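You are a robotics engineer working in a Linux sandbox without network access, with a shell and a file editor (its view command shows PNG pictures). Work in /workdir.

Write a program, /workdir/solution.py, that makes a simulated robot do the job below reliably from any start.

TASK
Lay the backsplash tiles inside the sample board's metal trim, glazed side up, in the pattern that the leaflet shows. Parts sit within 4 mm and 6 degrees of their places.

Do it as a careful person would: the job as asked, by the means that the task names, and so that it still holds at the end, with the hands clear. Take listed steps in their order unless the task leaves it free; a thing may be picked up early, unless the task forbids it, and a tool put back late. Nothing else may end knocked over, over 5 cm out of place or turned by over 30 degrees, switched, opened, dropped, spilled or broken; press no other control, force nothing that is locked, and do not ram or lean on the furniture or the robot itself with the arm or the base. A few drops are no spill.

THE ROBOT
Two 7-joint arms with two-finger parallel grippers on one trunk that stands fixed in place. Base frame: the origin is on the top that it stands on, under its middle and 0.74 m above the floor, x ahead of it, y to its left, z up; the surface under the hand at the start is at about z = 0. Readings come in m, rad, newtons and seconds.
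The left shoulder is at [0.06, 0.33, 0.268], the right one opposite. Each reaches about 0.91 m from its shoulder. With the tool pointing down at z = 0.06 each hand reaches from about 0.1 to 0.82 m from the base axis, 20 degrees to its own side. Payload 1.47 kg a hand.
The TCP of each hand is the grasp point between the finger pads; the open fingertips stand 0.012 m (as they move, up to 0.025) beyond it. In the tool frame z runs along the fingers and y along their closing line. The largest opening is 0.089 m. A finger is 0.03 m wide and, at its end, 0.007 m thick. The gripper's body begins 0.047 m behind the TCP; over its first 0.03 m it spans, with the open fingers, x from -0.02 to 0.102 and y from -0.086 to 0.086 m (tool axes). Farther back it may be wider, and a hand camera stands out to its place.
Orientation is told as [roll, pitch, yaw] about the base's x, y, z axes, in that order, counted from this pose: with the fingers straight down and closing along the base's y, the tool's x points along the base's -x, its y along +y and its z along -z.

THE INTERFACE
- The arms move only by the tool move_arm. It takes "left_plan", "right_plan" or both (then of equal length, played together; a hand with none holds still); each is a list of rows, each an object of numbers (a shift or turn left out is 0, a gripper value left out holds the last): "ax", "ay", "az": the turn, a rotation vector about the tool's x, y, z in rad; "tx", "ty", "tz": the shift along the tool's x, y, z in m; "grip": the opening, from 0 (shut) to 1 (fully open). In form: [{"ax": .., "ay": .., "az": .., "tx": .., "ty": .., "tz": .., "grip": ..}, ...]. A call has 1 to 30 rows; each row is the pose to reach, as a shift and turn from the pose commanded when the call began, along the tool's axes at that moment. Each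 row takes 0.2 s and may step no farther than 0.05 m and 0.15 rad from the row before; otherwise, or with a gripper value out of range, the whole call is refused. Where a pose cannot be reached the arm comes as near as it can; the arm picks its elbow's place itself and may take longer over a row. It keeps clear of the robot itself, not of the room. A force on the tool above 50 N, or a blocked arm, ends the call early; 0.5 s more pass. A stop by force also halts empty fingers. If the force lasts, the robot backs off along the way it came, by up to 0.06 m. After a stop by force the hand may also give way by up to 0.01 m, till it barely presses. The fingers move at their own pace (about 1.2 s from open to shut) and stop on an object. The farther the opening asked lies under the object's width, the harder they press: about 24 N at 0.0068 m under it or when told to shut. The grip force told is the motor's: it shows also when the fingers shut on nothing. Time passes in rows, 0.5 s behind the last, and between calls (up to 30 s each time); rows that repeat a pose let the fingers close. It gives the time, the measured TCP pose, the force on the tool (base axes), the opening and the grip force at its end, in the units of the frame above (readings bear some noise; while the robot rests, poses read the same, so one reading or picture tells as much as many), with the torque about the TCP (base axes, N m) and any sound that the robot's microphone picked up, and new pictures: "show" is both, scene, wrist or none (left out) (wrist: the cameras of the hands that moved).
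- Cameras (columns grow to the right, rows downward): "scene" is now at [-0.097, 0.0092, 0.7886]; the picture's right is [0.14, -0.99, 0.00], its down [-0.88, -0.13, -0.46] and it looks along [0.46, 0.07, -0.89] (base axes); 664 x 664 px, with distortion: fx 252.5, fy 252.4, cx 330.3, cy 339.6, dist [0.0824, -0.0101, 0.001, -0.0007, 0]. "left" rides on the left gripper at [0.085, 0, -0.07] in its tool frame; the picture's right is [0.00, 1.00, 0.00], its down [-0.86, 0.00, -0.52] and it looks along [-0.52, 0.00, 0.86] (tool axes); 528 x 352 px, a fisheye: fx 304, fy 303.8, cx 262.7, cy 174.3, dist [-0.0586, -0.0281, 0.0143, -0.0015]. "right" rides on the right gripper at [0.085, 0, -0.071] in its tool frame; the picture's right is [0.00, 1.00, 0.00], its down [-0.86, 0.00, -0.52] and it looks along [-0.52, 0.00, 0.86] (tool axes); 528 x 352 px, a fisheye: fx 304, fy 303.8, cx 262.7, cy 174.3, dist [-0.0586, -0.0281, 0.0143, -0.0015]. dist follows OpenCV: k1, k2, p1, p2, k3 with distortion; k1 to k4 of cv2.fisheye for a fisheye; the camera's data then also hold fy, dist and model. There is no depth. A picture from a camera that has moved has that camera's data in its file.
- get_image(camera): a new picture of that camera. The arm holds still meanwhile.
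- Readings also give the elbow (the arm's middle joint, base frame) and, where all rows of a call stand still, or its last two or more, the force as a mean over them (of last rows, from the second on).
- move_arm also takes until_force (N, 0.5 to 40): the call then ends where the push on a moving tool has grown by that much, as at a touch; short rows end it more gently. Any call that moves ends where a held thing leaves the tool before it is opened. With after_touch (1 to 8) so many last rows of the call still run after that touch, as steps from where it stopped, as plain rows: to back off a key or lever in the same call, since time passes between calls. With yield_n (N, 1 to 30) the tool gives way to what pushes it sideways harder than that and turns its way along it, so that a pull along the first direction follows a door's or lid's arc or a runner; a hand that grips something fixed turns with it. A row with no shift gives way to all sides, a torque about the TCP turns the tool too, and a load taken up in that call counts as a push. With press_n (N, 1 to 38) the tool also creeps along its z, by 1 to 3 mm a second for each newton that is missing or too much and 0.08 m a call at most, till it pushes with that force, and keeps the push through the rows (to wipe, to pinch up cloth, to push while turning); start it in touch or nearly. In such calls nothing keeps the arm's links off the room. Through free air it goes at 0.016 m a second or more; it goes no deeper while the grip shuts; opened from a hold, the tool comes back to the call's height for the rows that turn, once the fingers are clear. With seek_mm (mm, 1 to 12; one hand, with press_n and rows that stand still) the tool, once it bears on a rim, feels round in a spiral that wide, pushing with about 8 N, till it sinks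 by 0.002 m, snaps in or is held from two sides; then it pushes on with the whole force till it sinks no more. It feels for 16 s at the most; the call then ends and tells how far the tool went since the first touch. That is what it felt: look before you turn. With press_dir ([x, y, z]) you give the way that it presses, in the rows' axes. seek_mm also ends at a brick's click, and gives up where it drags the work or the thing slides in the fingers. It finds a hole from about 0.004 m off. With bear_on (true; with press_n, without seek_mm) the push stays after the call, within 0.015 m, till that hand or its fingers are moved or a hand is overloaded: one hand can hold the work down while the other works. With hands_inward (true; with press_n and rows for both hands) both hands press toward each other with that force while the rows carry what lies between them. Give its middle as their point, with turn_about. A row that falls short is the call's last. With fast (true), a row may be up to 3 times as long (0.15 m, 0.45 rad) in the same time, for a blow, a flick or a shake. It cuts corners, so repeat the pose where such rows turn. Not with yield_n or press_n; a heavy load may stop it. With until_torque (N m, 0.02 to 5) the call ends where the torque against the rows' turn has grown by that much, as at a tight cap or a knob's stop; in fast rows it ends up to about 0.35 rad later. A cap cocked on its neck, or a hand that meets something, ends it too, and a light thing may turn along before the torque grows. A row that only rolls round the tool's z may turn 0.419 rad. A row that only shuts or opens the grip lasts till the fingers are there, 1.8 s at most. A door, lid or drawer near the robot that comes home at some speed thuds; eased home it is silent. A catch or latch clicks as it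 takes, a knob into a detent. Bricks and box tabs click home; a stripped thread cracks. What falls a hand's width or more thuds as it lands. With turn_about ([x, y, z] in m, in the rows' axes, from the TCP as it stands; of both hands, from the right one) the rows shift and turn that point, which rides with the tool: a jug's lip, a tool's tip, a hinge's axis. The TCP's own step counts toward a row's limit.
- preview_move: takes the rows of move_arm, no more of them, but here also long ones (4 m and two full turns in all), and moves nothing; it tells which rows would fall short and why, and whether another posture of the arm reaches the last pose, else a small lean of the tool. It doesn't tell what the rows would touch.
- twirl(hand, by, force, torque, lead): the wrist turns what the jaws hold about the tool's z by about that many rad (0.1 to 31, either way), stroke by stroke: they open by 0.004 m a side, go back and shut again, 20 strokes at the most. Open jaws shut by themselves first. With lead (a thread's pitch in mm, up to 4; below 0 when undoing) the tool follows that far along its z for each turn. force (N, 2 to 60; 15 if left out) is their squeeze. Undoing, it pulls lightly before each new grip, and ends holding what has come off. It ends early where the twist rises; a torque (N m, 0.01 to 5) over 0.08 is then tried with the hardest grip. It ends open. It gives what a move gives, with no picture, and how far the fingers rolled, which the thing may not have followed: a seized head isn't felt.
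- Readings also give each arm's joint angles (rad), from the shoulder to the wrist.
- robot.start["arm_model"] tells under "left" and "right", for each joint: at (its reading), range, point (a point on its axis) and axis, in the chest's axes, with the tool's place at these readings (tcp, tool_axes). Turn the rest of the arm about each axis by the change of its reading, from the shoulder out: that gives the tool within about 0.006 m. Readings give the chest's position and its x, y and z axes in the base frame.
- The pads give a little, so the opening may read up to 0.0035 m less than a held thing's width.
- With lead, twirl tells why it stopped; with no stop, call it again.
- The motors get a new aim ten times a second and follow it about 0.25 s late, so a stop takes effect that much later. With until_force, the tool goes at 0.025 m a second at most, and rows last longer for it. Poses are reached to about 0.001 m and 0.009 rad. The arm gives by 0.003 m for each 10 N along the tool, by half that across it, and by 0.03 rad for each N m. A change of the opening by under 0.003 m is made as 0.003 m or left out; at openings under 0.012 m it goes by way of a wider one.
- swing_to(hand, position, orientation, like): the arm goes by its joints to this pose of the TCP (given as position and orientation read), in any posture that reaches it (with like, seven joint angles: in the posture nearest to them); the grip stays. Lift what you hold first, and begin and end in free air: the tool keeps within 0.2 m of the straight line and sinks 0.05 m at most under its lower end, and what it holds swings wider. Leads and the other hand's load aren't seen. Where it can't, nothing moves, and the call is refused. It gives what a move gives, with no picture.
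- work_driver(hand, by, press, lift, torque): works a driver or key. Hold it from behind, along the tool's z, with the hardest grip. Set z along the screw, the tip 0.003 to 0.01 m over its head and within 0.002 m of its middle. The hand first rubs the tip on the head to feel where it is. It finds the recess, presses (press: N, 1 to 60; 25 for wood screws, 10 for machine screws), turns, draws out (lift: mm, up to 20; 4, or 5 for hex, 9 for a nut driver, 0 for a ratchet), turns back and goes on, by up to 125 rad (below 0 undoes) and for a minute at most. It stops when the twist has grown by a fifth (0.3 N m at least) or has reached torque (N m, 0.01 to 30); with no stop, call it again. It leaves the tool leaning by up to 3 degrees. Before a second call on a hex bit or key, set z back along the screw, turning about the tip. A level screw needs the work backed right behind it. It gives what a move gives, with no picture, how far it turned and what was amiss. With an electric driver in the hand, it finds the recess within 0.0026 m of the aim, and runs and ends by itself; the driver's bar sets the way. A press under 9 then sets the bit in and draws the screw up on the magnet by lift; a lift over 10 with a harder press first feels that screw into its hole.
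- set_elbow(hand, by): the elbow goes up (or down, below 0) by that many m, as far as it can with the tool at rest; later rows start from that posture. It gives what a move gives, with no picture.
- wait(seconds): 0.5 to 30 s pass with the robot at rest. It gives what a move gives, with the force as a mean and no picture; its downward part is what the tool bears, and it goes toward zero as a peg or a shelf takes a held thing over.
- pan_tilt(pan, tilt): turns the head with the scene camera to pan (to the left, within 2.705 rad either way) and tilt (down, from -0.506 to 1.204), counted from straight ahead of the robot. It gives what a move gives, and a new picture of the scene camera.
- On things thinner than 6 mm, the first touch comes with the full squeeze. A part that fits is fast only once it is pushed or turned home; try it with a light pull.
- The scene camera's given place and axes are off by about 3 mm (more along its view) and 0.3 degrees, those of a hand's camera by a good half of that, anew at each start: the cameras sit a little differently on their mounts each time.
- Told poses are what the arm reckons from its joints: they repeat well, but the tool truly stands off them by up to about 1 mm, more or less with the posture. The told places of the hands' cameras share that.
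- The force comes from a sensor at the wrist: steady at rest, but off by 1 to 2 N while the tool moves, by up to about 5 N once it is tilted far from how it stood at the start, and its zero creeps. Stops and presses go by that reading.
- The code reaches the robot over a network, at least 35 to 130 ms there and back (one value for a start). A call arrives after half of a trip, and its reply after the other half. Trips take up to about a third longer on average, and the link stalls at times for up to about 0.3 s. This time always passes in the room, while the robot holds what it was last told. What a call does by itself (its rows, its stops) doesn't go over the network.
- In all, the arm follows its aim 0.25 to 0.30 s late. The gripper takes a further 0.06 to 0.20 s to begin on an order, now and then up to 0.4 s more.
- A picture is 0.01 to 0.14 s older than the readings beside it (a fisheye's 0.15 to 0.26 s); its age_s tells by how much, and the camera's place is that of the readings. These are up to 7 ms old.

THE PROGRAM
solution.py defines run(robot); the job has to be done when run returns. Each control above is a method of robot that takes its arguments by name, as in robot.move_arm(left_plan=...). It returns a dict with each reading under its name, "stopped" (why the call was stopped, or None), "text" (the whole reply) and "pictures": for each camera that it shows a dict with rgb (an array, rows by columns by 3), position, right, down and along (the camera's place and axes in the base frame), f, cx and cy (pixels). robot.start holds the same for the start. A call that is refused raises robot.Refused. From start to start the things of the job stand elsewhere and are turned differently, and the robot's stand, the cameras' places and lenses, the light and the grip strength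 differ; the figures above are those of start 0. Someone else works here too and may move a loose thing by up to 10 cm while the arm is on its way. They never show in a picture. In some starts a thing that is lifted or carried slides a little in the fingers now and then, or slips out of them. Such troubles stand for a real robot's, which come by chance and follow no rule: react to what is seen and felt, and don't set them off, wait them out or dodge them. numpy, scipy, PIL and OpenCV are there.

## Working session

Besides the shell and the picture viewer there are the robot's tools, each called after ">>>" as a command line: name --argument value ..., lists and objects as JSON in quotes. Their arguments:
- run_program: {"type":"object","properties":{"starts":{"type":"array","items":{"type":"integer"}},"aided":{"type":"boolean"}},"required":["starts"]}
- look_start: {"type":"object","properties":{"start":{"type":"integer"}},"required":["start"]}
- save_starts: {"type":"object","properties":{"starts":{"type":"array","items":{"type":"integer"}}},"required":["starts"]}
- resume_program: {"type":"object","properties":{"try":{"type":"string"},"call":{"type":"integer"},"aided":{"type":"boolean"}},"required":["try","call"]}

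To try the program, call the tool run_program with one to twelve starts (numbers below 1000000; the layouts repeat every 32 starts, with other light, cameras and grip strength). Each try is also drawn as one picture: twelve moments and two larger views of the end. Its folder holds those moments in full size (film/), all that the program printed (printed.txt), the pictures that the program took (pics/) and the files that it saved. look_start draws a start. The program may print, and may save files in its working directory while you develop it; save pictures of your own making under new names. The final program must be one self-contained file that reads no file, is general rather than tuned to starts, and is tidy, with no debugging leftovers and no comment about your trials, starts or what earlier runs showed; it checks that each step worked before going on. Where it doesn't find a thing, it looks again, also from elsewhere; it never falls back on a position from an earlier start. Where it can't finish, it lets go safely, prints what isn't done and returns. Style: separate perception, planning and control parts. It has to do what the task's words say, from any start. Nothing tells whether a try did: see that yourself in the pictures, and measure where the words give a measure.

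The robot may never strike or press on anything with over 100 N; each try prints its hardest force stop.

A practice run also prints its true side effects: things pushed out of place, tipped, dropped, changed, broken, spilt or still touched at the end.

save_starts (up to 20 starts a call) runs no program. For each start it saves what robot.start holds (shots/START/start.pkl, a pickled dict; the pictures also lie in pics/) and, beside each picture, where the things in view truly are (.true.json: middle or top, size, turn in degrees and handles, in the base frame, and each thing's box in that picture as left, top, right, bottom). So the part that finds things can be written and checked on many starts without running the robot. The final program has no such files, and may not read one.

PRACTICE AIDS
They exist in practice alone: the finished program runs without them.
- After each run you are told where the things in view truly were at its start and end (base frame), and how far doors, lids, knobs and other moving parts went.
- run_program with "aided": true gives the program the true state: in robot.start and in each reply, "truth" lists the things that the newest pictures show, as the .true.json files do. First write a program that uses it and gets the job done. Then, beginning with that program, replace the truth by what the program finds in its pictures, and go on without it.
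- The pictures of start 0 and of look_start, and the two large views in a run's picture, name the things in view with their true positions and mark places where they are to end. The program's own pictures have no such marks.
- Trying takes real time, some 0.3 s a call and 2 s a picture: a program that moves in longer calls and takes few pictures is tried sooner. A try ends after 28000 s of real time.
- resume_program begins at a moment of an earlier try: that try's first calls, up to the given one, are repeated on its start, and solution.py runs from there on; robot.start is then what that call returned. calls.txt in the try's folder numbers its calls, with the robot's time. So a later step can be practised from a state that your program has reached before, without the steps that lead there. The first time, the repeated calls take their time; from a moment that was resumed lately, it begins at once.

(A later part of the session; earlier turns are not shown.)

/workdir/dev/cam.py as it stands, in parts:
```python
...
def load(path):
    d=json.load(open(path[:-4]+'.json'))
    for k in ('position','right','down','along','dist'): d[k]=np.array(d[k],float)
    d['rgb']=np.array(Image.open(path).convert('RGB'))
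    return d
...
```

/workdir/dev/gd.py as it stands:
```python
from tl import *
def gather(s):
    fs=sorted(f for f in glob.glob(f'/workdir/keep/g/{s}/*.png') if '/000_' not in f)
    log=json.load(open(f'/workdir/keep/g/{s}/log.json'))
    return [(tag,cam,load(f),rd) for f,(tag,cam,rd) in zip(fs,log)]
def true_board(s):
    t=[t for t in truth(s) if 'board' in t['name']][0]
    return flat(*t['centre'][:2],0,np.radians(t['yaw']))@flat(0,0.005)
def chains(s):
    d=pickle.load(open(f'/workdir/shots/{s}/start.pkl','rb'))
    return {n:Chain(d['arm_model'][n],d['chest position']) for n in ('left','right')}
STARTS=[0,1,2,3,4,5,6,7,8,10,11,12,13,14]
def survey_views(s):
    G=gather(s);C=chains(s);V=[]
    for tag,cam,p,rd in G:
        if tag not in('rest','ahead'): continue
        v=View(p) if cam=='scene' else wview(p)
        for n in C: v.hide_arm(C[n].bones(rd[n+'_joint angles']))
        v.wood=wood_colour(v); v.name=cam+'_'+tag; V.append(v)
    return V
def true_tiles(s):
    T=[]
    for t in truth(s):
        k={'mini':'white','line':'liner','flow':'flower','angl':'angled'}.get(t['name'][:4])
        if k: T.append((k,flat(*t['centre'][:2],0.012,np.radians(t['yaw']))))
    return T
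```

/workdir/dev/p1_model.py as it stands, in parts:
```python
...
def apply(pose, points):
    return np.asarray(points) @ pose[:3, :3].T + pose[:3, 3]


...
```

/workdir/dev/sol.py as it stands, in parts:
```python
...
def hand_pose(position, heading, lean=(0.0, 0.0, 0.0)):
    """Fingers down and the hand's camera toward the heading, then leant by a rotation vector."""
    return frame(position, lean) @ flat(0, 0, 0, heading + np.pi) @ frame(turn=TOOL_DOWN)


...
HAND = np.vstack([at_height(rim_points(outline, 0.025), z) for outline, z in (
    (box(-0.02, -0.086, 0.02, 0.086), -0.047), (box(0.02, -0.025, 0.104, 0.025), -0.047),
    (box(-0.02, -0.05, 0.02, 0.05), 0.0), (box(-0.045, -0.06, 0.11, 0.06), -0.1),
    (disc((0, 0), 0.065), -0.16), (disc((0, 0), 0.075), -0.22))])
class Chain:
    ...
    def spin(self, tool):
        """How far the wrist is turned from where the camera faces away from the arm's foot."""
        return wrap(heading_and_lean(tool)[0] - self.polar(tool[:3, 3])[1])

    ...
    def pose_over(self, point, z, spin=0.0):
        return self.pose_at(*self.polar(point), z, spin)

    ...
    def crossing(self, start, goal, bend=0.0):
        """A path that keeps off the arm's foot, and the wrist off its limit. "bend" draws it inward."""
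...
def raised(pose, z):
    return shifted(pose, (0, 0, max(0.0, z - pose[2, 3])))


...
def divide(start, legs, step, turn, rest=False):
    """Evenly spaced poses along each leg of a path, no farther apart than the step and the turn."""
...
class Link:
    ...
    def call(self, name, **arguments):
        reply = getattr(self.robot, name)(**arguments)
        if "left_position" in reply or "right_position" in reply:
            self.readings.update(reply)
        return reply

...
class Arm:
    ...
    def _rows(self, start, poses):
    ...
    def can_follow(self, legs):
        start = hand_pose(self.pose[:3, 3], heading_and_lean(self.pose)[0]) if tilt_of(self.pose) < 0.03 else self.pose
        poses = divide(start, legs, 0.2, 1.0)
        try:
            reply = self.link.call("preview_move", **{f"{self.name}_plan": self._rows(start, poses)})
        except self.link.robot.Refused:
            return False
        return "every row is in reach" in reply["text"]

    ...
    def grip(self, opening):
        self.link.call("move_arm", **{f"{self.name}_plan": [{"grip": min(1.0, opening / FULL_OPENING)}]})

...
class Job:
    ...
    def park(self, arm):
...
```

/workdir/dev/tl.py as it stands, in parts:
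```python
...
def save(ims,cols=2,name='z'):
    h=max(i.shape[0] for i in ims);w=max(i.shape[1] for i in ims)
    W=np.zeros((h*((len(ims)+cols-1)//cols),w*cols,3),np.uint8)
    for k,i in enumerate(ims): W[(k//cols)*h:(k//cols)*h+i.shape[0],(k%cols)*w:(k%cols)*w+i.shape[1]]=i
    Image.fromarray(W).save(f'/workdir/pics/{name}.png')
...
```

```bash
cd /workdir; cat dev/p4b_job.py
```

```text
# ----------------------------------------------------------------------------
# Control: the job
# ----------------------------------------------------------------------------


class CannotFinish(Exception):
    pass


class Job:
    STEPS_PER_SLOT = 10

    def __init__(self, robot):
        self.link = Link(robot)
        self.arms = {side: Arm(self.link, side) for side in ("left", "right")}
        self.chains = {side: arm.chain for side, arm in self.arms.items()}
        self.head_mount = np.eye(4)
        self.woods = {}
        self.boards = {}
        self.scene = None
        self.at_work = None

    # Moving about

    def travel(self, arm, goal, height=TRAVEL_HEIGHT, **options):
        """Takes a hand to a pose on a free path, and tells whether it got there."""
        legs = route(arm.chain, self.scene, arm.pose, goal, height)
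        arm.raise_elbow()
        arrived = legs is not None and not arm.follow(legs, **options)
        arm.raise_elbow()
        return arrived

    def park(self, arm):
        rest = arm.chain.rest
        there = np.linalg.norm((arm.pose - rest)[:3, 3]) < 0.02
        if not there and (self.scene is None or not self.travel(arm, rest, opening=FULL_OPENING)):
            arm.go(raised(arm.pose, 0.3), opening=FULL_OPENING)
            arm.swing(rest)
        elif arm.is_twisted:
            arm.swing(rest)

    def use(self, side):
        """The arm of this side with its elbow up, and with the other one out of its way."""
        for arm in self.arms.values():
            if arm.name != side or arm.is_twisted:
                self.park(arm)
        self.at_work = side
        self.arms[side].raise_elbow()
        return self.arms[side]

    # Looking

    def look(self, arm=None, masked=False):
        """A new view from a hand's camera, or from the head's."""
        camera = arm.name if arm else "scene"
        view = View(self.link.picture(camera), arm.mount if arm else self.head_mount)
        if arm:
            view.hide_fingers(arm.pose, arm.opening)
        if masked:
            self.mask(view)
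        if camera not in self.woods:
            self.woods[camera] = wood_colour(view)
        view.wood = self.woods[camera]
        return view

    def mask(self, view):
        for arm in self.arms.values():
            view.hide_arm(arm.bones)
        if self.scene:
            view.hide_leaflet(self.scene.leaflet)

    def peek(self, point, z=0.16, side=None):
        """A view of a point of the table from a hand's camera, or None if no hand gets there."""
        def nearness(name):
            return self.chains[name].polar(point)[0] - 0.2 * (name == self.at_work)

        for name in [side] if side else sorted(self.arms, key=nearness):
            arm = self.use(name)
            for pose in lookouts(arm.chain, self.scene, point, z):
                legs = route(arm.chain, self.scene, arm.pose, pose)
                if legs and arm.can_follow(legs) and self.travel(arm, pose, opening=FULL_OPENING):
                    return self.look(arm, masked=True)
        return None

    def overview(self):
        """Views of the whole table, with both arms out of the way."""
        for arm in self.arms.values():
            self.park(arm)
        return [self.look(arm, masked=True) for arm in (None, *self.arms.values())]

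    def find_fixtures(self, views):
        """Finds the board and the leaflet, if need be with the head turned another way."""
        board, leaflet = find_board(views[:1]), find_leaflet(views[0])
        for pan, tilt in ((0.0, 1.0), (0.3, 1.15), (-0.3, 1.15)):
            if board is None or leaflet is None:
                self.link.call("pan_tilt", pan=pan, tilt=tilt)
                views[0] = self.look(masked=True)
                board = find_board(views) if board is None else board
                leaflet = find_leaflet(views[0]) if leaflet is None else leaflet
        if board is None or leaflet is None:
            raise CannotFinish("the board wasn't found" if board is None else "no leaflet with the known plan was found")
        return board, leaflet

    def calibrate(self, arm):
        """Looks at the empty board from three sides, which tells where the hand's camera really sits."""
        arm.mount = np.eye(4)
        views = []
        for z, spin in ((0.2, 1.6), (0.11, 0.0), (0.2, -1.6)):
            poses = [arm.chain.pose_over(self.scene.board[:3, 3], z + up, spin) for up in (0.0, 0.04, 0.08)]
            pose = next((pose for pose in poses if hand_room(self.scene, pose) > 0.025), None)
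            if pose is not None and self.travel(arm, pose, opening=FULL_OPENING):
                views.append(self.look(arm))
        fit = calibrate_hand(views, self.scene.board) if len(views) > 1 else None
        if fit is None or fit.quality < 0.6:
            return False
        arm.mount = fit.mount
        self.scene.board = self.boards[arm.name] = levelled(fit.pose, 0.0)
        return True

    def survey(self):
        for _ in range(3):
            views = self.overview()
            board, leaflet = self.find_fixtures(views)
            self.scene = Scene(board, leaflet, find_table(views[0]), [chain.base for chain in self.chains.values()])
            if all(self.calibrate(self.use(side)) for side in self.arms):
                break
        else:
            raise CannotFinish("the board couldn't be measured")
        self.park(self.arms[self.at_work])
        self.head_mount = self.head_mount @ calibrate_head(self.look(masked=True), self.scene.board)
        leaflet = find_leaflet(self.look())
        self.scene.leaflet = self.scene.leaflet if leaflet is None else leaflet
        self.note_tiles(self.overview(), also_on_board=False)

    def update_board(self, view, about, others=(), landmarks=False):
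        """Measures the board, starting from where the working arm's readings had it. Tells whether it is there."""
        known = self.boards[self.at_work]
        board = refit_board(view, replace(self.scene, board=known), about, others, landmarks)
        if board is None:
            return False
        if np.abs(footprint(board, TRIM_INSIDE) - footprint(known, TRIM_INSIDE)).max() > 0.003:
            self.move_board(board)
        self.scene.board = board
        return True

    def move_board(self, board):
        motion = board @ inverse(self.boards[self.at_work])
        self.boards = {side: motion @ pose for side, pose in self.boards.items()}
        self.scene.board = board

    def view_of_board(self, about, z=0.17):
        """A view of a point of the board from above. The board is looked for anew if it isn't there."""
        for _ in range(3):
            view = self.peek(apply(self.scene.board, (*about, 0)), z)
            if view and self.update_board(view, about):
                return view
            board = find_board(self.overview())
            if board is not None:
                self.move_board(max(board_yaws(board), key=lambda pose: pose[:2, 0] @ self.scene.board[:2, 0]))
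        raise CannotFinish("the board isn't where it was, and wasn't found again")

    def missing(self):
        """How many tiles of each kind are neither laid nor known to lie about."""
        counts = dict.fromkeys(KINDS, 0)
        for index, slot in enumerate(PATTERN):
            counts[slot.kind] += index not in self.scene.laid
        for tile in self.scene.loose:
            counts[tile.kind] -= 1
        return counts

    def note_tiles(self, views, also_on_board=True):
        """Adds the missing tiles that these views show to the loose ones."""
        wanted = self.missing()
        kinds = [kind for kind in wanted if wanted[kind] > 0]
        candidates = []
        for view in views:
            reach = 0.1 + view.origin[2] * (0.85 if view.fisheye else 2.0)
            middle = (view.origin + view.pose[:3, 2] * view.origin[2] * 0.7)[:2]
            low, high = np.maximum(middle - reach, self.scene.table[0]), np.minimum(middle + reach, self.scene.table[2])
            candidates += spot_tiles(view, kinds, box(*low, *high), self.scene, also_on_board)
        self.scene.loose += choose_tiles(candidates, wanted, self.scene.loose + self.scene.laid_tiles())

    def search(self, kind, near=None):
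        """Looks for a missing tile: near where it was, then over the whole table, then from more places."""
        count = self.missing()[kind]
        places = [(0.3, 0.0), (0.2, 0.2), (0.2, -0.2), (0.45, 0.35), (0.45, -0.35), (0.15, 0.5), (0.15, -0.5),
                  (0.5, 0.0), (0.6, 0.5), (0.6, -0.5), (0.05, 0.15), (0.05, -0.15)]
        looks = [lambda: [self.peek(near, 0.2)]] * (near is not None) + [self.overview]
        for look in looks + [lambda place=place: [self.peek(np.array(place), 0.22)] for place in places]:
            self.note_tiles([view for view in look() if view])
            if self.missing()[kind] < count:
                return True
        return False

    def lose(self, tile, near):
        self.scene.loose.remove(tile)
        known = len(self.scene.loose)
        self.search(tile.kind, near)
        for found in self.scene.loose[known:]:
            if found.kind == tile.kind:
                found.holds, found.drags = list(tile.holds), tile.drags

    def update(self, view, tile, shift=0.009, turn=0.12):
        """Measures a loose tile anew near where it is thought to be, and tells whether it is there."""
        found = locate_tile(view, tile.kind, tile.pose, self.scene.supports(tile), shift, turn)
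        if found.quality > LEAST_QUALITY:
            tile.pose = found.pose
        return found.quality > LEAST_QUALITY

    def update_or_search(self, view, tile, **reach):
        if view is None or not self.update(view, tile, **reach):
            self.lose(tile, tile.pose[:3, 3])
            return False
        return True

    # Handling a tile

    def is_holding(self, arm, tile):
        return abs(arm.opening - KINDS[tile.kind].width) < 0.004 and arm.reading("grasp_force") > 5

    def pick(self, arm, tile, grasp):
        """Grips a tile where it lies. Returns its pose in the tool's frame, or None."""
        planned, width = tile.pose, KINDS[tile.kind].width
        if not self.travel(arm, look_pose(planned @ grasp.hold), opening=grasp.opening):
            tile.holds.append(grasp.hold)
            return None
        view = self.look(arm)
        if not self.update_or_search(view, tile):
            return None
        for other in self.scene.loose:
            if other is not tile and gap_between(other.outline, tile.outline) < 0.04:
                self.update(view, other)
        grip = tile.pose @ grasp.hold
        if finger_room(grip, grasp.opening, width, self.scene.solids(tile)) < 0.001 or hand_room(self.scene, grip) < 0.002:
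            return None
        tile.holds.append(grasp.hold)
        if not arm.follow([[shifted(grip, (0, 0, 0.012))], [grip]], step=0.005, until_force=4):
            arm.settle(grip, 0.0007, 2)
            arm.grip(0.0)
            if self.is_holding(arm, tile):
                error = apply(inverse(grip), arm.pose[:3, 3]) * (1, 0, 1)
                return inverse(grasp.hold @ frame(error))
            arm.grip(grasp.opening)
        arm.go(look_pose(grip))
        self.update_or_search(self.look(arm), tile)
        return None

    def set_down(self, arm, tile, held, target):
        """Sets the held tile on the table, or on whatever it meets first, and lets go."""
        tool = target @ inverse(held)
        self.travel(arm, raised(tool, carry_height(self.scene, tile, inverse(held))), 0.0, step=0.03)
        if self.is_holding(arm, tile):
            arm.go(tool, step=0.005, until_force=3)
        tile.pose = arm.pose @ held
        arm.grip(KINDS[tile.kind].width + 0.01)
        arm.go(raised(arm.pose, 0.13))
        tile.pose = resting_pose(tile.kind, tile.pose, self.scene.supports(tile))
        self.update_or_search(self.look(arm), tile)

    def measure_hold(self, arm, tile, held, slot):
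        """Measures the held tile and the board in one picture. Returns the tile's pose in the tool's frame."""
        view = self.look(arm)
        pose = refit_held(view, tile.kind, arm.pose @ held)
        if pose is None or not self.update_board(view, PATTERN[slot][1:3], [Tile(tile.kind, pose)], landmarks=True):
            return None
        return inverse(arm.pose) @ pose

    def insert(self, arm, tile, held, slot):
        """Lowers the held tile into its slot. Returns its pose in the tool's frame, and whether it is in."""
        width = KINDS[tile.kind].width
        blocked = []
        for _ in range(6):
            measured = self.measure_hold(arm, tile, held, slot) if self.is_holding(arm, tile) else None
            if measured is None:
                break
            held = measured
            entry = self.scene.board @ entry_pose(self.scene, slot, blocked)
            tool = release_pose(nearest_alike(tile.kind, entry, arm.pose @ held), held, width)
            lift = (tool @ held)[2, 3] - LAID_TOP
            if tilt_of(tool) > 0.15 or lift > TRIM_TOP - PLATE_TOP - 0.001:
                break
            over = shifted(tool, (0, 0, THICKNESS - lift + 0.003))
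            if not arm.go(over, step=0.005, until_force=3):
                arm.settle(over)
                arm.go(tool, step=0.002, until_force=2.5)
                if arm.pose[2, 3] < tool[2, 3] + 0.0016:
                    return held, True
                blocked.append(inverse(self.scene.board) @ arm.pose @ held)
            arm.go(shifted(arm.pose, (0, 0, 0.012)), step=0.006)
        return held, False

    def seat(self, arm, tile, held, slot):
        """Slides the held tile to its place within the slot, lets go, and feels and looks how it lies."""
        width = KINDS[tile.kind].width
        measured = self.measure_hold(arm, tile, held, slot) if self.is_holding(arm, tile) else None
        held = held if measured is None else measured
        place = nearest_alike(tile.kind, self.scene.board @ seat_pose(slot), arm.pose @ held)
        arm.settle(release_pose(place, held, width))
        tile.pose = levelled(arm.pose @ held, LAID_TOP)
        arm.grip(width + 0.008)
        touch = hand_pose((*arm.pose[:2, 3], LAID_TOP + tip_reach(0.0)), heading_and_lean(arm.pose)[0])
        arm.go(shifted(touch, (0, 0, 0.013)))
        arm.grip(0.0)
        lies_flat = self.feel(arm, touch) and arm.touches_laid_face
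        arm.follow([[raised(touch, 0.125)]], step=0.025, opening=FULL_OPENING)
        self.take_stock(self.look(arm), tile, slot if lies_flat else None)

    def feel(self, arm, touch):
        """Lowers the shut fingertips, and tells whether they met something."""
        return bool(arm.go(shifted(touch, (0, 0, -0.007)), step=0.003, until_force=2.5))

    def carry(self, arm, step):
        tile = step.tile
        held = self.pick(arm, tile, step.grasp)
        if held is None:
            return
        source = tile.pose
        height = carry_height(self.scene, tile, inverse(held))
        hover = raised(step.target @ inverse(held), height)
        arm.go(shifted(arm.pose, (0, 0, 0.014)), step=0.007)
        arrived = self.is_holding(arm, tile) and self.travel(arm, hover, height, step=0.03)
        inserted = False
        if arrived and step.slot is not None:
            held, inserted = self.insert(arm, tile, held, step.slot)
        if inserted:
            self.seat(arm, tile, held, step.slot)
        elif not self.is_holding(arm, tile):
            near = (arm.pose @ held)[:3, 3]
            arm.go(raised(arm.pose, TRAVEL_HEIGHT))
            self.lose(tile, near)
        elif step.slot is None:
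            self.set_down(arm, tile, held, step.target)
        else:
            self.set_aside(arm, tile, held, source)
            self.check_board()

    def set_aside(self, arm, tile, held, source):
        """Sets the held tile where it came from, or on a free place if it came off the board."""
        places = [source] if abs(source[2, 3] - THICKNESS) < 0.002 else []
        for place in places + free_places(self.scene, tile, arm.pose):
            if strain(arm.chain, self.scene, place @ inverse(held)) is not None:
                return self.set_down(arm, tile, held, place)
        return self.set_down(arm, tile, held, levelled(arm.pose @ held, THICKNESS))

    def drag(self, arm, step):
        """Slides a tile with the shut fingertips pressed on its face."""
        tile, planned = step.tile, step.tile.pose
        tile.drags += 1
        if step.slot is None and not self.update_or_search(self.peek(planned[:3, 3], 0.14, arm.name), tile):
            return
        touch = shifted(step.touch, (tile.pose - planned)[:3, 3])
        if not self.travel(arm, raised(touch, touch[2, 3] + 0.025), opening=0.0):
            return
        lies_flat = False
        if self.feel(arm, touch):
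            start = arm.pose
            arm.rub(step.shift)
            if step.slot is not None and not arm.touches_laid_face:
                arm.feel_round()
            tile.pose = shifted(tile.pose, (*(arm.pose - start)[:2, 3], 0))
            lies_flat = arm.touches_laid_face
        arm.go(shifted(arm.pose, (0, 0, 0.035)), step=0.015)
        self.take_stock(self.peek(tile.pose[:3, 3], 0.14, arm.name), tile, step.slot if lies_flat else None)

    # Checking laid tiles

    def take_stock(self, view, tile, slot):
        """Looks at a tile that was let go. With a slot, it was felt to lie flat there and counts as laid."""
        if slot is None or view is None:
            self.update_or_search(view, tile, shift=0.012, turn=0.3)
            return
        self.scene.loose.remove(tile)
        self.scene.laid[slot] = levelled(inverse(self.scene.board) @ tile.pose, LAID_TOP)
        self.update_board(view, PATTERN[slot][1:3])
        for other, pose in self.scene.laid.items():
            if other != slot and distance(pose, self.scene.laid[slot]) < 0.1:
                self.confirm(view, other, 0.0015)
        self.check_tile(view, slot)

    def confirm(self, view, slot, shift):
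        """Measures a laid tile anew. Tells whether it is in its place, or None if it isn't seen."""
        pose = refit_laid(view, self.scene, slot, shift)
        if pose is not None and is_in_place(slot, pose):
            self.scene.laid[slot] = blend(self.scene.laid[slot], pose, 0.7)
        return None if pose is None else is_in_place(slot, pose)

    def feels_laid(self, tile):
        step = self.first_feasible(touches(self.scene, self.chains, tile, np.zeros(2)))
        if step is None:
            return False
        arm = self.arms[step.side]
        over = raised(step.touch, step.touch[2, 3] + 0.025)
        lies_flat = self.travel(arm, over, opening=0.0) and self.feel(arm, step.touch) and arm.touches_laid_face
        arm.go(raised(arm.pose, over[2, 3]))
        return lies_flat

    def check_tile(self, view, slot):
        """A laid tile that isn't in its place, by this view, a second one or touch, counts as loose again."""
        if self.confirm(view, slot, 0.003):
            return
        verdict = self.confirm(self.view_of_board(PATTERN[slot][1:3], 0.14), slot, 0.006)
        tile = Tile(PATTERN[slot].kind, self.scene.board @ self.scene.laid[slot])
        if not (self.feels_laid(tile) if verdict is None else verdict):
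            del self.scene.laid[slot]
            self.scene.loose.append(tile)
            self.update_or_search(self.peek(tile.pose[:3, 3], 0.14), tile)

    def check_board(self):
        for x, slots in ((-0.07, range(6)), (0.07, range(6, len(PATTERN)))):
            if x < 0 or any(slot in self.scene.laid for slot in slots):
                view = self.view_of_board((x, 0.0))
                for slot in self.scene.laid.keys() & slots:
                    self.check_tile(view, slot)

    # The job as a whole

    def first_feasible(self, steps):
        """The first of these steps that its arm can go through, with that arm made ready."""
        for step in steps:
            arm = self.use(step.side)
            legs = whole_path(arm.chain, self.scene, arm.pose, step)
            if legs and arm.can_follow(legs):
                return step
        return None

    def fill(self, slot):
        kind = PATTERN[slot].kind
        for _ in range(self.STEPS_PER_SLOT):
            if slot in self.scene.laid:
                return
            if not any(tile.kind == kind for tile in self.scene.loose) and not self.search(kind):
                raise CannotFinish(f"no {kind} tile was found")
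            step = self.first_feasible(next_steps(self.scene, self.chains, slot, self.at_work))
            if step is None:
                self.scene.loose = []
                self.note_tiles(self.overview())
            else:
                (self.drag if isinstance(step, Drag) else self.carry)(self.arms[step.side], step)
        if slot not in self.scene.laid:
            raise CannotFinish(f"the {kind} tile of step {slot + 1} couldn't be laid")

    def do(self):
        self.survey()
        for _ in range(4):
            for slot in range(len(PATTERN)):
                self.fill(slot)
            self.check_board()
            if len(self.scene.laid) == len(PATTERN):
                return
        raise CannotFinish("the tiles didn't stay in their places")

    def withdraw(self):
        """Sets down whatever a hand still holds, and parks both arms."""
        for arm in self.arms.values():
            if arm.opening > 0.01 and arm.reading("grasp_force") > 5:
                arm.go(shifted(arm.pose, (0, 0, 0.03 - arm.pose[2, 3])), step=0.005, until_force=3)
                arm.grip(arm.opening + 0.01)
            self.park(arm)


def run(robot):
    job = Job(robot)
    try:
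        job.do()
        print("All tiles are laid.")
    except (CannotFinish, robot.Refused) as trouble:
        laid = job.scene.laid if job.scene else {}
        left = ", ".join(f"{index + 1} ({slot.kind})" for index, slot in enumerate(PATTERN) if index not in laid)
        print(f"Not done: {trouble}. Tiles not laid: {left or 'none'}.")
    try:
        job.withdraw()
    except robot.Refused as trouble:
        print(f"Not done: the arms couldn't be parked: {trouble}")
```

```bash
cd /workdir; ls shots/11 shots/11/pics keep keep/r11/0 | head -60; cat dev/t12.py; cat dev/mp.py
```

```text
keep:
exp2
g
leaf0
probe0
r11
rest1

keep/r11/0:
calls.txt
film.png
log.json
pics
printed.txt
solution.py
start.pkl
trace.txt

shots/11:
pics
start.pkl

shots/11/pics:
000_left.json
000_left.png
000_left.true.json
000_right.json
000_right.png
000_right.true.json
000_scene.json
000_scene.png
000_scene.true.json
from gd import *
import time,collections
import sys
for s in map(int,sys.argv[1:]) if sys.argv[1:] else STARTS:
    G=gather(s);V=survey_views(s);C=chains(s);t0=time.time()
    b=find_board(V[:1]);l=find_leaflet(V[0]);tb=find_table(V[0])
    f=calibrate_hand([wview(p) for tag,cam,p,rd in G if tag=='cal' and cam=='left'],b)
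    sc=Scene(levelled(f.pose,0),l,tb,[c.base for c in C.values()])
    V[0].pose=V[0].told@calibrate_head(V[0],sc.board);sc.leaflet=find_leaflet(V[0])
    for v in V: v.hide_leaflet(sc.leaflet)
    J=Job.__new__(Job);J.scene=sc;J.note_tiles(V[:3],False);t1=time.time()
    T=true_tiles(s);err=[min(distance(p,t.pose) for k,p in T)*1000 for t in sc.loose]
    print(s,desc(inverse(true_board(s))@f.pose),round(f.quality,2),'table',tb[[0,2],1].round(2),round(np.ptp(tb[:,1]),3),len(err),np.round(err),round(min(t.quality for t in sc.loose),2),round(t1-t0,1))
    at=None;out=[]
    for i,sl in enumerate(PATTERN):
        for k in range(4):
            st=next((x for x in next_steps(sc,C,i,at) if whole_path(C[x.side],sc,C[x.side].rest,x)),None)
            if st is None: out.append('NONE');break
            at=st.side
            if isinstance(st,Drag): out.append(f'drag{st.shift.round(2)}t{tilt_of(st.touch):.2f}');st.tile.pose=shifted(st.tile.pose,(*st.shift,0))
            elif st.slot is None: out.append('hand'+at[0]);st.tile.pose=st.target
            else: out.append(at[0]+('%.1f'%st.grasp.cost if st.grasp.cost>0.05 else ''));sc.loose.remove(st.tile);sc.laid[i]=seat_pose(i);break
    print('   ',' '.join(out),round(time.time()-t1,1))
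from gd import *
def scene_of(s):
    f=f'/tmp/scene{s}.pkl'
    import os
    if not os.path.exists(f):
        G=gather(s);V=survey_views(s);C=chains(s)
        b=find_board(V[:1]);l=find_leaflet(V[0]);tb=find_table(V[0])
        c=calibrate_hand([wview(p) for tag,cam,p,rd in G if tag=='cal' and cam=='left'],b)
        sc=Scene(levelled(c.pose,0),l,tb,[c.base for c in C.values()])
        V[0].pose=V[0].told@calibrate_head(V[0],sc.board);sc.leaflet=find_leaflet(V[0])
        for v in V: v.hide_leaflet(sc.leaflet)
        J=Job.__new__(Job);J.scene=sc;J.note_tiles(V[:3],False);pickle.dump(sc,open(f,'wb'))
    return pickle.load(open(f,'rb'))
COL={'green':(0,140,0),'yellow':(220,170,0),'liner':(20,20,20),'white':(255,255,255),'flower':(40,60,220)}
def plan_map(sc,k=520):
    im=np.full((int(.86*k),int(1.6*k),3),120,np.uint8)
    px=lambda o:np.column_stack([(0.8-o[:,1])*k,(0.79-o[:,0])*k]).round().astype(np.int32)
    cv2.fillPoly(im,[px(sc.table)],(190,165,125))
    for s in sc.uprights(): cv2.fillPoly(im,[px(s.outline)],(90,90,110))
    cv2.fillPoly(im,[px(footprint(sc.board,PLATE))],(150,150,150))
    for f in sc.feet: cv2.polylines(im,[px(disc(f,NEAREST))],True,(200,0,0))
    for i,sl in enumerate(PATTERN):
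        cv2.polylines(im,[px(Tile(sl.kind,sc.board@slot_pose(sl)).outline)],True,COL[sl.kind])
        if i in(0,10): cv2.putText(im,str(i),tuple(map(int,px((sc.board@slot_pose(sl))[None,:2,3])[0]-(6,-4))),0,0.4,(0,0,0))
    for t in sc.loose+sc.laid_tiles(): cv2.fillPoly(im,[px(t.outline)],COL[t.kind])
    return im
if __name__=='__main__':
    import sys;save([plan_map(scene_of(int(s)),400) for s in sys.argv[1:]],2)
```

```bash
cd /workdir; python3 -c "
from PIL import Image
a=Image.open('shots/11/pics/000_scene.png').crop((100,300,580,664)).resize((1200,910),Image.LANCZOS);a.save('pics/z.png')"; cat dev/gd.py dev/rp.py
```

```text
from tl import *
def gather(s):
    fs=sorted(f for f in glob.glob(f'/workdir/keep/g/{s}/*.png') if '/000_' not in f)
    log=json.load(open(f'/workdir/keep/g/{s}/log.json'))
    return [(tag,cam,load(f),rd) for f,(tag,cam,rd) in zip(fs,log)]
def true_board(s):
    t=[t for t in truth(s) if 'board' in t['name']][0]
    return flat(*t['centre'][:2],0,np.radians(t['yaw']))@flat(0,0.005)
def chains(s):
    d=pickle.load(open(f'/workdir/shots/{s}/start.pkl','rb'))
    return {n:Chain(d['arm_model'][n],d['chest position']) for n in ('left','right')}
STARTS=[0,1,2,3,4,5,6,7,8,10,11,12,13,14]
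def survey_views(s):
    G=gather(s);C=chains(s);V=[]
    for tag,cam,p,rd in G:
        if tag not in('rest','ahead'): continue
        v=View(p) if cam=='scene' else wview(p)
        for n in C: v.hide_arm(C[n].bones(rd[n+'_joint angles']))
        v.wood=wood_colour(v); v.name=cam+'_'+tag; V.append(v)
    return V
def true_tiles(s):
    T=[]
    for t in truth(s):
        k={'mini':'white','line':'liner','flow':'flower','angl':'angled'}.get(t['name'][:4])
        if k: T.append((k,flat(*t['centre'][:2],0.012,np.radians(t['yaw']))))
    return T
from tl import *
import re
def pictures(d):
    """{call number: (camera, file, readings, truth)}"""
    L=json.load(open(d+'/log.json'));fs=sorted(f for f in glob.glob(d+'/pics/*.png') if '/000_' not in f)
    rd=dict(pickle.load(open(d+'/start.pkl','rb')));out={};k=0
    for i,c in enumerate(L,1):
        r=c.get('reply',{})
        if 'left_position' in r or 'right_position' in r: rd={**rd,**r}
        if c['name'] in('get_image','pan_tilt') and 'reply' in c:
            out[i]=(c['args'].get('camera','scene'),fs[k],rd,r.get('truth'));k+=1
    return out
def mounts(d):
    M={};side=None
    for l in open(d+'/trace.txt'):
        if l.startswith('calibrate '): side=l.split()[1]
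        m=re.search(r'calibrate_hand.*mount \[(.*?)\]\[(.*?)\]',l)
        if m: M[side]=frame(np.array(m[1].split(),float)/1000,np.radians(np.array(m[2].split(),float)))
    return M
def tool_of(rd,s): return frame(rd[s+'_position'],Rotation.from_euler('xyz',rd[s+'_orientation']).as_matrix()@TOOL_DOWN)
def view_of(d,n,P=None):
    cam,f,rd,tr=(P or pictures(d))[n];v=View(load(f),mounts(d).get(cam,np.eye(4)))
    if cam!='scene': v.tool=tool_of(rd,cam);v.hide_fingers(v.tool,rd[cam+'_grip_width'])
    v.truth=tr;return v
```

View /workdir/pics/z.png

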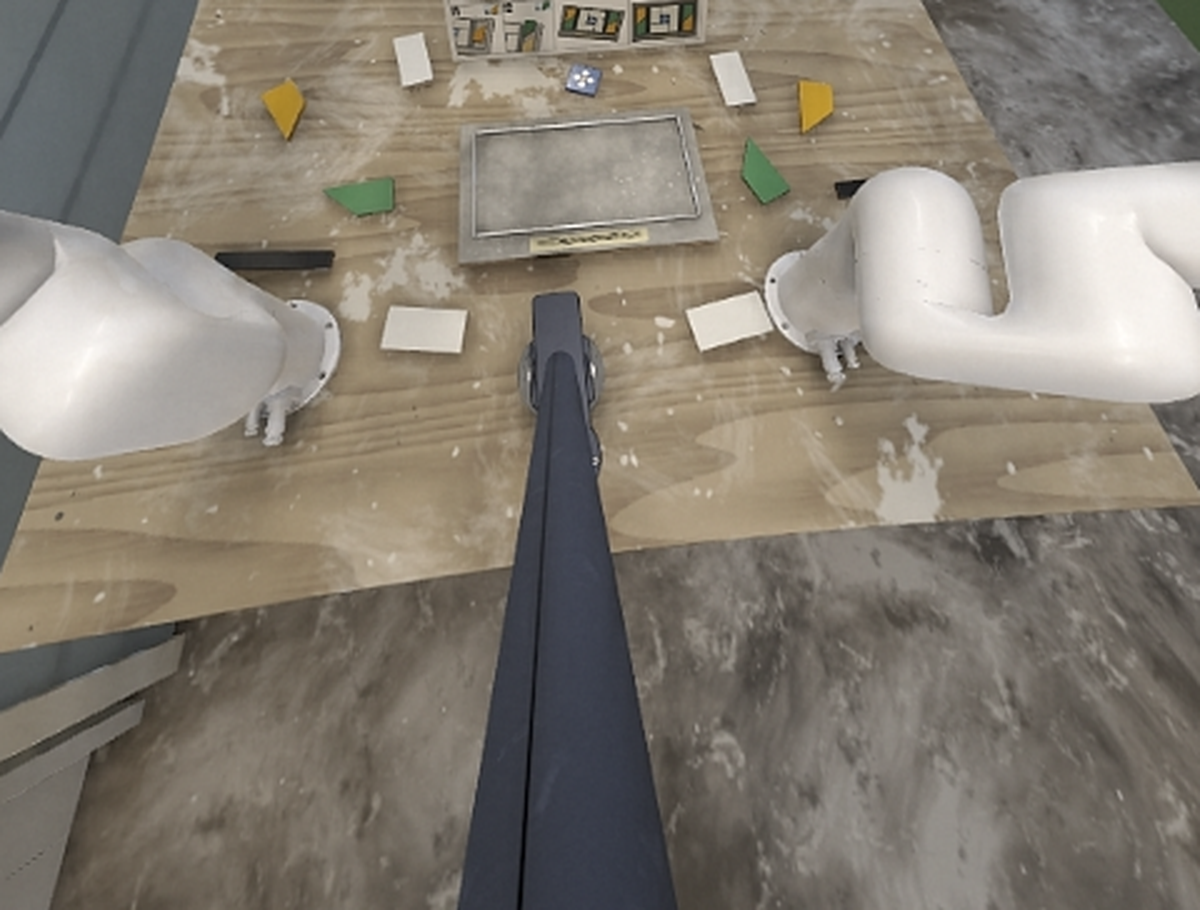

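```bash
cd /workdir/dev; cat > x_prev.py <<'EOF'

def run(robot):
    import json
    job=Job(robot)
    for a in job.arms.values(): job.park(a)
    arm=job.arms['left'];arm.grip(0.063);out=[]
    for x in (0.03,0.08,0.13):
      for y in (0.12,0.09,-0.06,-0.09,-0.12,-0.15,-0.18):
        for h in np.arange(8)*np.pi/4:
            g=hand_pose((x,y,0.031),h)
            if abs(arm.chain.spin(g))>2.9: continue
            via=arm.chain.pose_over(np.array([0.25,y/2]),0.1,arm.chain.spin(g))
            legs=[arm.chain.crossing(arm.pose,via),[raised(g,0.1)],[g]]
            poses=divide(arm.pose,legs,0.2,1.0)
            t=job.link.call('preview_move',left_plan=arm._rows(arm.pose,poses))['text']
            out.append((x,y,h,t))
    json.dump(out,open('prev.json','w'))
EOF
cat sol.py x_prev.py > ../solution.py
```

```text
(no output)
```

>>> run_program --starts '[11]'

```text
start 11: the program ran to its end; ended at 20 s after 154 calls; force stops 0; side effects: none; picture: runs/012_start11/film.png
truly, at the start (base frame, m): tile sample board middle [0.249, -0.05, 0.015], turned -90.0 degrees; angled tile middle [0.245, -0.303, 0.006], turned -66.0 degrees; angled tile middle [0.411, 0.382, 0.006], turned 122.0 degrees; liner tile middle [0.205, -0.483, 0.006], turned -179.0 degrees; mini subway tile middle [0.07, 0.165, 0.006], turned -9.0 degrees; mini subway tile middle [0.045, -0.215, 0.006], turned -170.0 degrees; flower tile middle [0.424, -0.07, 0.006], turned 69.0 degrees; mini subway tile middle [0.49, 0.203, 0.006], turned 102.0 degrees; mini subway tile middle [0.404, -0.307, 0.006], turned 94.0 degrees; liner tile middle [0.178, 0.365, 0.006], turned -6.0 degrees; angled tile middle [0.336, -0.422, 0.006], turned 76.0 degrees; angled tile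 middle [0.252, 0.267, 0.006], turned 5.0 degrees; leaflet middle [0.579, -0.07, 0.133], turned -90.0 degrees
truly, at the end (base frame, m): tile sample board middle [0.249, -0.05, 0.015], turned -90.0 degrees; angled tile middle [0.245, -0.303, 0.006], turned -66.0 degrees; angled tile middle [0.411, 0.382, 0.006], turned 122.0 degrees; liner tile middle [0.205, -0.483, 0.006], turned -179.0 degrees; mini subway tile middle [0.07, 0.165, 0.006], turned -9.0 degrees; mini subway tile middle [0.045, -0.215, 0.006], turned -170.0 degrees; flower tile middle [0.424, -0.07, 0.006], turned 69.0 degrees; mini subway tile middle [0.49, 0.203, 0.006], turned 102.0 degrees; mini subway tile middle [0.404, -0.307, 0.006], turned 94.0 degrees; liner tile middle [0.178, 0.365, 0.006], turned -6.0 degrees; angled tile middle [0.336, -0.422, 0.006], turned 76.0 degrees; angled tile middle [0.252, 0.267, 0.006], turned 5.0 degrees
```

```bash
cd /workdir/dev; cat > t15.py <<'EOF'
import json,re,collections
from gd import *
o=json.load(open('../runs/012_start11/prev.json'))
print(collections.Counter(re.sub(r'[\d.]+','#',t)[:330] for *_,t in o).most_common(8))
for x,y,h,t in o:
    g=hand_pose((x,y,0.031),h);p=apply(g,HAND)
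    col=np.hypot(*p[:,:2].T).min();foot=np.hypot(*(p[:,:2]-[0.06,-0.33]).T).min()
    ok='every row is in reach' in t
    if not ok or min(col,foot-0.03)<0.04: print(x,y,round(np.degrees(h)),'col %.3f foot %.3f'%(col,foot),'OK' if ok else re.sub(r'\s+',' ',t)[25:130])
EOF
python3 t15.py | cut -c1-1500 | head -90
```

```text
[('every row is in reach', 98), ('left hand would fall short: row #, # (row #: the arm would meet the other arm; short by # m and # rad; no clear posture reaches the last pose from here; it does with the tool turned by [-#, #, #] rad about the base axes)', 9), ("left hand would fall short: row # (row #: the arm would meet the robot's body; short by # m and # rad; no clear posture reaches the last pose from here)", 8), ('left hand would fall short: row #, # (row #: the arm would meet the other arm; short by # m and # rad; no clear posture reaches the last pose from here; it does with the tool turned by [-#, -#, #] rad about the base axes)', 7), ('left hand would fall short: row #, # (row #: the arm would meet the other arm; short by # m and # rad; another posture of the arm reaches the last pose)', 6), ("left hand would fall short: row #, # (row #: the arm would meet the robot's body; short by # m and # rad; no clear posture reaches the last pose from here)", 5), ('left hand would fall short: row #, # (row #: the arm would meet the other arm; short by # m and # rad; no clear posture reaches the last pose from here; it does with the tool turned by [#, -#, #] rad about the base axes)', 5), ("left hand would fall short: row # (row #: the arm would meet the robot's body; short by # m and # rad; no clear posture reaches the last pose from here; it does with the tool turned by [#, #, #] rad about the base axes)", 4)]
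0.03 0.12 0 col 0.035 foot 0.364 OK
0.03 0.12 180 col 0.035 foot 0.364 OK
0.03 0.12 225 col 0.005 foot 0.336 OK
0.03 0.12 270 col 0.012 foot 0.340 OK
0.03 0.09 0 col 0.011 foot 0.334 t: row 6 (row 6: the arm would meet the robot's body; short by 0.058 m and 0.0 rad; no clear posture reac
0.03 0.09 45 col 0.021 foot 0.345 OK
0.03 0.09 135 col 0.021 foot 0.348 t: row 7 (row 7: the arm would meet the robot's body; short by 0.036 m and 0.0 rad; no clear posture reac
0.03 0.09 180 col 0.011 foot 0.334 t: row 7 (row 7: the arm would meet the robot's body; short by 0.036 m and 0.0 rad; no clear posture reac
0.03 0.09 225 col 0.018 foot 0.307 t: row 5, 6 (row 5: the arm would meet the robot's body; short by 0.042 m and 0.14 rad; another posture o
0.03 0.09 270 col 0.009 foot 0.310 t: row 6 (row 6: the arm would meet the robot's body; short by 0.006 m and 0.0 rad; no clear posture reac
0.03 0.09 315 col 0.021 foot 0.300 t: row 6 (row 6: the arm would meet the robot's body; short by 0.052 m and 0.0 rad; no clear posture reac
0.03 -0.06 0 col 0.004 foot 0.184 t: row 5, 6 (row 5: the arm would meet the robot's body; short by 0.011 m and 0.035 rad; no clear posture
0.03 -0.06 45 col 0.003 foot 0.196 t: row 5, 6 (row 5: the arm would meet the robot's body; short by 0.035 m and 0.087 rad; no clear posture
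0.03 -0.06 135 col 0.004 foot 0.198 t: row 6, 7 (row 6: the arm would meet the robot's body; short by 0.062 m and 0.157 rad; no clear posture
0.03 -0.06 180 col 0.004 foot 0.184 t: row 6, 7 (row 6: the arm would meet the robot's body; short by 0.011 m and 0.035 rad; no clear posture
0.03 -0.06 225 col 0.003 foot 0.163 t: row 5, 6 (row 5: the arm would meet the robot's body; short by 0.034 m and 0.087 rad; no clear posture
0.03 -0.06 270 col 0.004 foot 0.160 t: row 6 (row 6: the arm would meet the robot's body; short by 0.037 m and 0.0 rad; no clear posture reac
0.03 -0.06 315 col 0.006 foot 0.150 t: row 6 (row 6: the arm would meet the robot's body; short by 0.037 m and 0.0 rad; no clear posture reac
0.03 -0.09 0 col 0.011 foot 0.154 t: row 6 (row 6: the arm would meet the robot's body; short by 0.027 m and 0.0 rad; no clear posture reac
0.03 -0.09 45 col 0.021 foot 0.166 OK
0.03 -0.09 135 col 0.018 foot 0.168 t: row 6, 7 (row 6: the arm would meet the robot's body; short by 0.045 m and 0.105 rad; another posture 
0.03 -0.09 180 col 0.011 foot 0.154 t: row 7 (row 7: the arm would meet the robot's body; short by 0.027 m and 0.0 rad; no clear posture reac
0.03 -0.09 225 col 0.021 foot 0.136 OK
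0.03 -0.09 270 col 0.023 foot 0.130 OK
0.03 -0.09 315 col 0.021 foot 0.120 OK
0.03 -0.12 0 col 0.035 foot 0.124 OK
0.03 -0.12 135 col 0.005 foot 0.138 OK
0.03 -0.12 180 col 0.035 foot 0.124 OK
0.03 -0.15 0 col 0.065 foot 0.095 t: row 6, 7 (row 6: the arm would meet the robot's body; short by 0.038 m and 0.087 rad; another posture 
0.03 -0.15 45 col 0.067 foot 0.106 t: row 6, 7 (row 6: the arm would meet the other arm; short by 0.029 m and 0.07 rad; another posture of t
0.03 -0.15 135 col 0.030 foot 0.108 t: row 7, 8 (row 7: the arm would meet the other arm; short by 0.03 m and 0.07 rad; another posture of th
0.03 -0.15 180 col 0.065 foot 0.095 t: row 6, 7 (row 6: the arm would meet the other arm; short by 0.03 m and 0.07 rad; another posture of th
0.03 -0.15 225 col 0.077 foot 0.089 t: row 6, 7 (row 6: the arm would meet the other arm; short by 0.031 m and 0.07 rad; another posture of t
0.03 -0.15 270 col 0.081 foot 0.070 t: row 6, 7 (row 6: the arm would meet the other arm; short by 0.031 m and 0.07 rad; another posture of t
0.03 -0.15 315 col 0.078 foot 0.060 t: row 6, 7 (row 6: the arm would meet the other arm; short by 0.029 m and 0.07 rad; another posture of t
0.03 -0.18 0 col 0.095 foot 0.065 t: row 6, 7 (row 6: the arm would meet the other arm; short by 0.087 m and 0.175 rad; no clear posture re
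0.03 -0.18 45 col 0.089 foot 0.077 t: row 6, 7 (row 6: the arm would meet the other arm; short by 0.078 m and 0.157 rad; no clear posture re
0.03 -0.18 135 col 0.060 foot 0.078 t: row 7, 8 (row 7: the arm would meet the other arm; short by 0.077 m and 0.157 rad; no clear posture re
0.03 -0.18 180 col 0.095 foot 0.065 t: row 6, 7 (row 6: the arm would meet the other arm; short by 0.078 m and 0.157 rad; no clear posture re
0.03 -0.18 225 col 0.106 foot 0.067 t: row 6, 7 (row 6: the arm would meet the other arm; short by 0.078 m and 0.157 rad; no clear posture re
0.03 -0.18 270 col 0.109 foot 0.040 t: row 6, 7 (row 6: the arm would meet the other arm; short by 0.079 m and 0.175 rad; no clear posture re
0.03 -0.18 315 col 0.108 foot 0.030 t: row 6, 7 (row 6: the arm would meet the other arm; short by 0.077 m and 0.157 rad; no clear posture re
0.08 0.12 225 col 0.032 foot 0.330 OK
0.08 0.12 270 col 0.022 foot 0.340 OK
0.08 0.09 135 col 0.035 foot 0.346 OK
0.08 0.09 180 col 0.031 foot 0.334 OK
0.08 0.09 225 col 0.011 foot 0.300 t: row 5 (row 5: the arm would meet the robot's body; short by 0.025 m and 0.0 rad; no clear posture reac
0.08 0.09 270 col 0.020 foot 0.310 OK
0.08 0.09 315 col 0.035 foot 0.305 OK
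0.08 -0.06 0 col 0.027 foot 0.184 OK
0.08 -0.06 45 col 0.014 foot 0.198 t: row 5 (row 5: the arm would meet the robot's body; short by 0.017 m and 0.0 rad; no clear posture reac
0.08 -0.06 135 col 0.008 foot 0.196 t: row 7 (row 7: the arm would meet the robot's body; short by 0.068 m and 0.0 rad; no clear posture reac
0.08 -0.06 180 col 0.008 foot 0.184 OK
0.08 -0.06 225 col 0.014 foot 0.151 t: row 5 (row 5: the arm would meet the robot's body; short by 0.017 m and 0.0 rad; no clear posture reac
0.08 -0.06 270 col 0.025 foot 0.160 OK
0.08 -0.06 315 col 0.028 foot 0.160 OK
0.08 -0.09 45 col 0.035 foot 0.168 OK
0.08 -0.09 135 col 0.011 foot 0.166 t: row 7 (row 7: the arm would meet the robot's body; short by 0.013 m and 0.0 rad; no clear posture reac
0.08 -0.09 180 col 0.031 foot 0.154 OK
0.08 -0.09 225 col 0.035 foot 0.121 OK
0.08 -0.12 135 col 0.032 foot 0.136 OK
0.08 -0.15 0 col 0.088 foot 0.094 t: row 5 (row 5: the arm would meet the other arm; short by 0.016 m and 0.035 rad; another posture of the
0.08 -0.15 45 col 0.082 foot 0.108 t: row 5 (row 5: the arm would meet the robot's body; short by 0.01 m and 0.017 rad; another posture of t
0.08 -0.15 225 col 0.082 foot 0.062 OK
0.08 -0.18 0 col 0.112 foot 0.064 t: row 5, 6 (row 5: the arm would meet the other arm; short by 0.056 m and 0.122 rad; no clear posture re
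0.08 -0.18 45 col 0.110 foot 0.078 t: row 5, 6 (row 5: the arm would meet the other arm; short by 0.048 m and 0.105 rad; no clear posture re
0.08 -0.18 135 col 0.075 foot 0.076 t: row 6, 7 (row 6: the arm would meet the other arm; short by 0.048 m and 0.105 rad; no clear posture re
0.08 -0.18 180 col 0.112 foot 0.064 t: row 5, 6 (row 5: the arm would meet the other arm; short by 0.048 m and 0.105 rad; no clear posture re
0.08 -0.18 225 col 0.110 foot 0.034 t: row 5, 6 (row 5: the arm would meet the other arm; short by 0.048 m and 0.105 rad; no clear posture re
0.08 -0.18 270 col 0.123 foot 0.041 t: row 5, 6 (row 5: the arm would meet the other arm; short by 0.048 m and 0.105 rad; no clear posture re
0.08 -0.18 315 col 0.123 foot 0.060 t: row 5, 6 (row 5: the arm would meet the other arm; short by 0.057 m and 0.122 rad; no clear posture re
0.13 0.09 180 col 0.036 foot 0.338 OK
0.13 -0.06 135 col 0.027 foot 0.196 OK
0.13 -0.06 180 col 0.020 foot 0.191 OK
0.13 -0.09 180 col 0.036 foot 0.162 OK
0.13 -0.15 225 col 0.112 foot 0.069 OK
0.13 -0.18 0 col 0.145 foot 0.081 t: row 5, 6 (row 5: the arm would meet the other arm; short by 0.023 m and 0.052 rad; no clear posture re
0.13 -0.18 45 col 0.134 foot 0.093 t: row 5, 6 (row 5: the arm would meet the other arm; short by 0.025 m and 0.052 rad; no clear posture re
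0.13 -0.18 135 col 0.109 foot 0.079 t: row 6, 7 (row 6: the arm would meet the other arm; short by 0.017 m and 0.035 rad; no clear posture re
0.13 -0.18 180 col 0.122 foot 0.081 t: row 5, 6 (row 5: the arm would meet the other arm; short by 0.017 m and 0.035 rad; no clear posture re
0.13 -0.18 225 col 0.134 foot 0.046 t: row 5, 6 (row 5: the arm would meet the other arm; short by 0.016 m and 0.035 rad; no clear posture re
0.13 -0.18 270 col 0.148 foot 0.041 t: row 5, 6 (row 5: the arm would meet the other arm; short by 0.016 m and 0.035 rad; no clear posture re
0.13 -0.18 315 col 0.148 foot 0.079 t: row 5, 6 (row 5: the arm would meet the other arm; short by 0.031 m and 0.052 rad; no clear posture re
```

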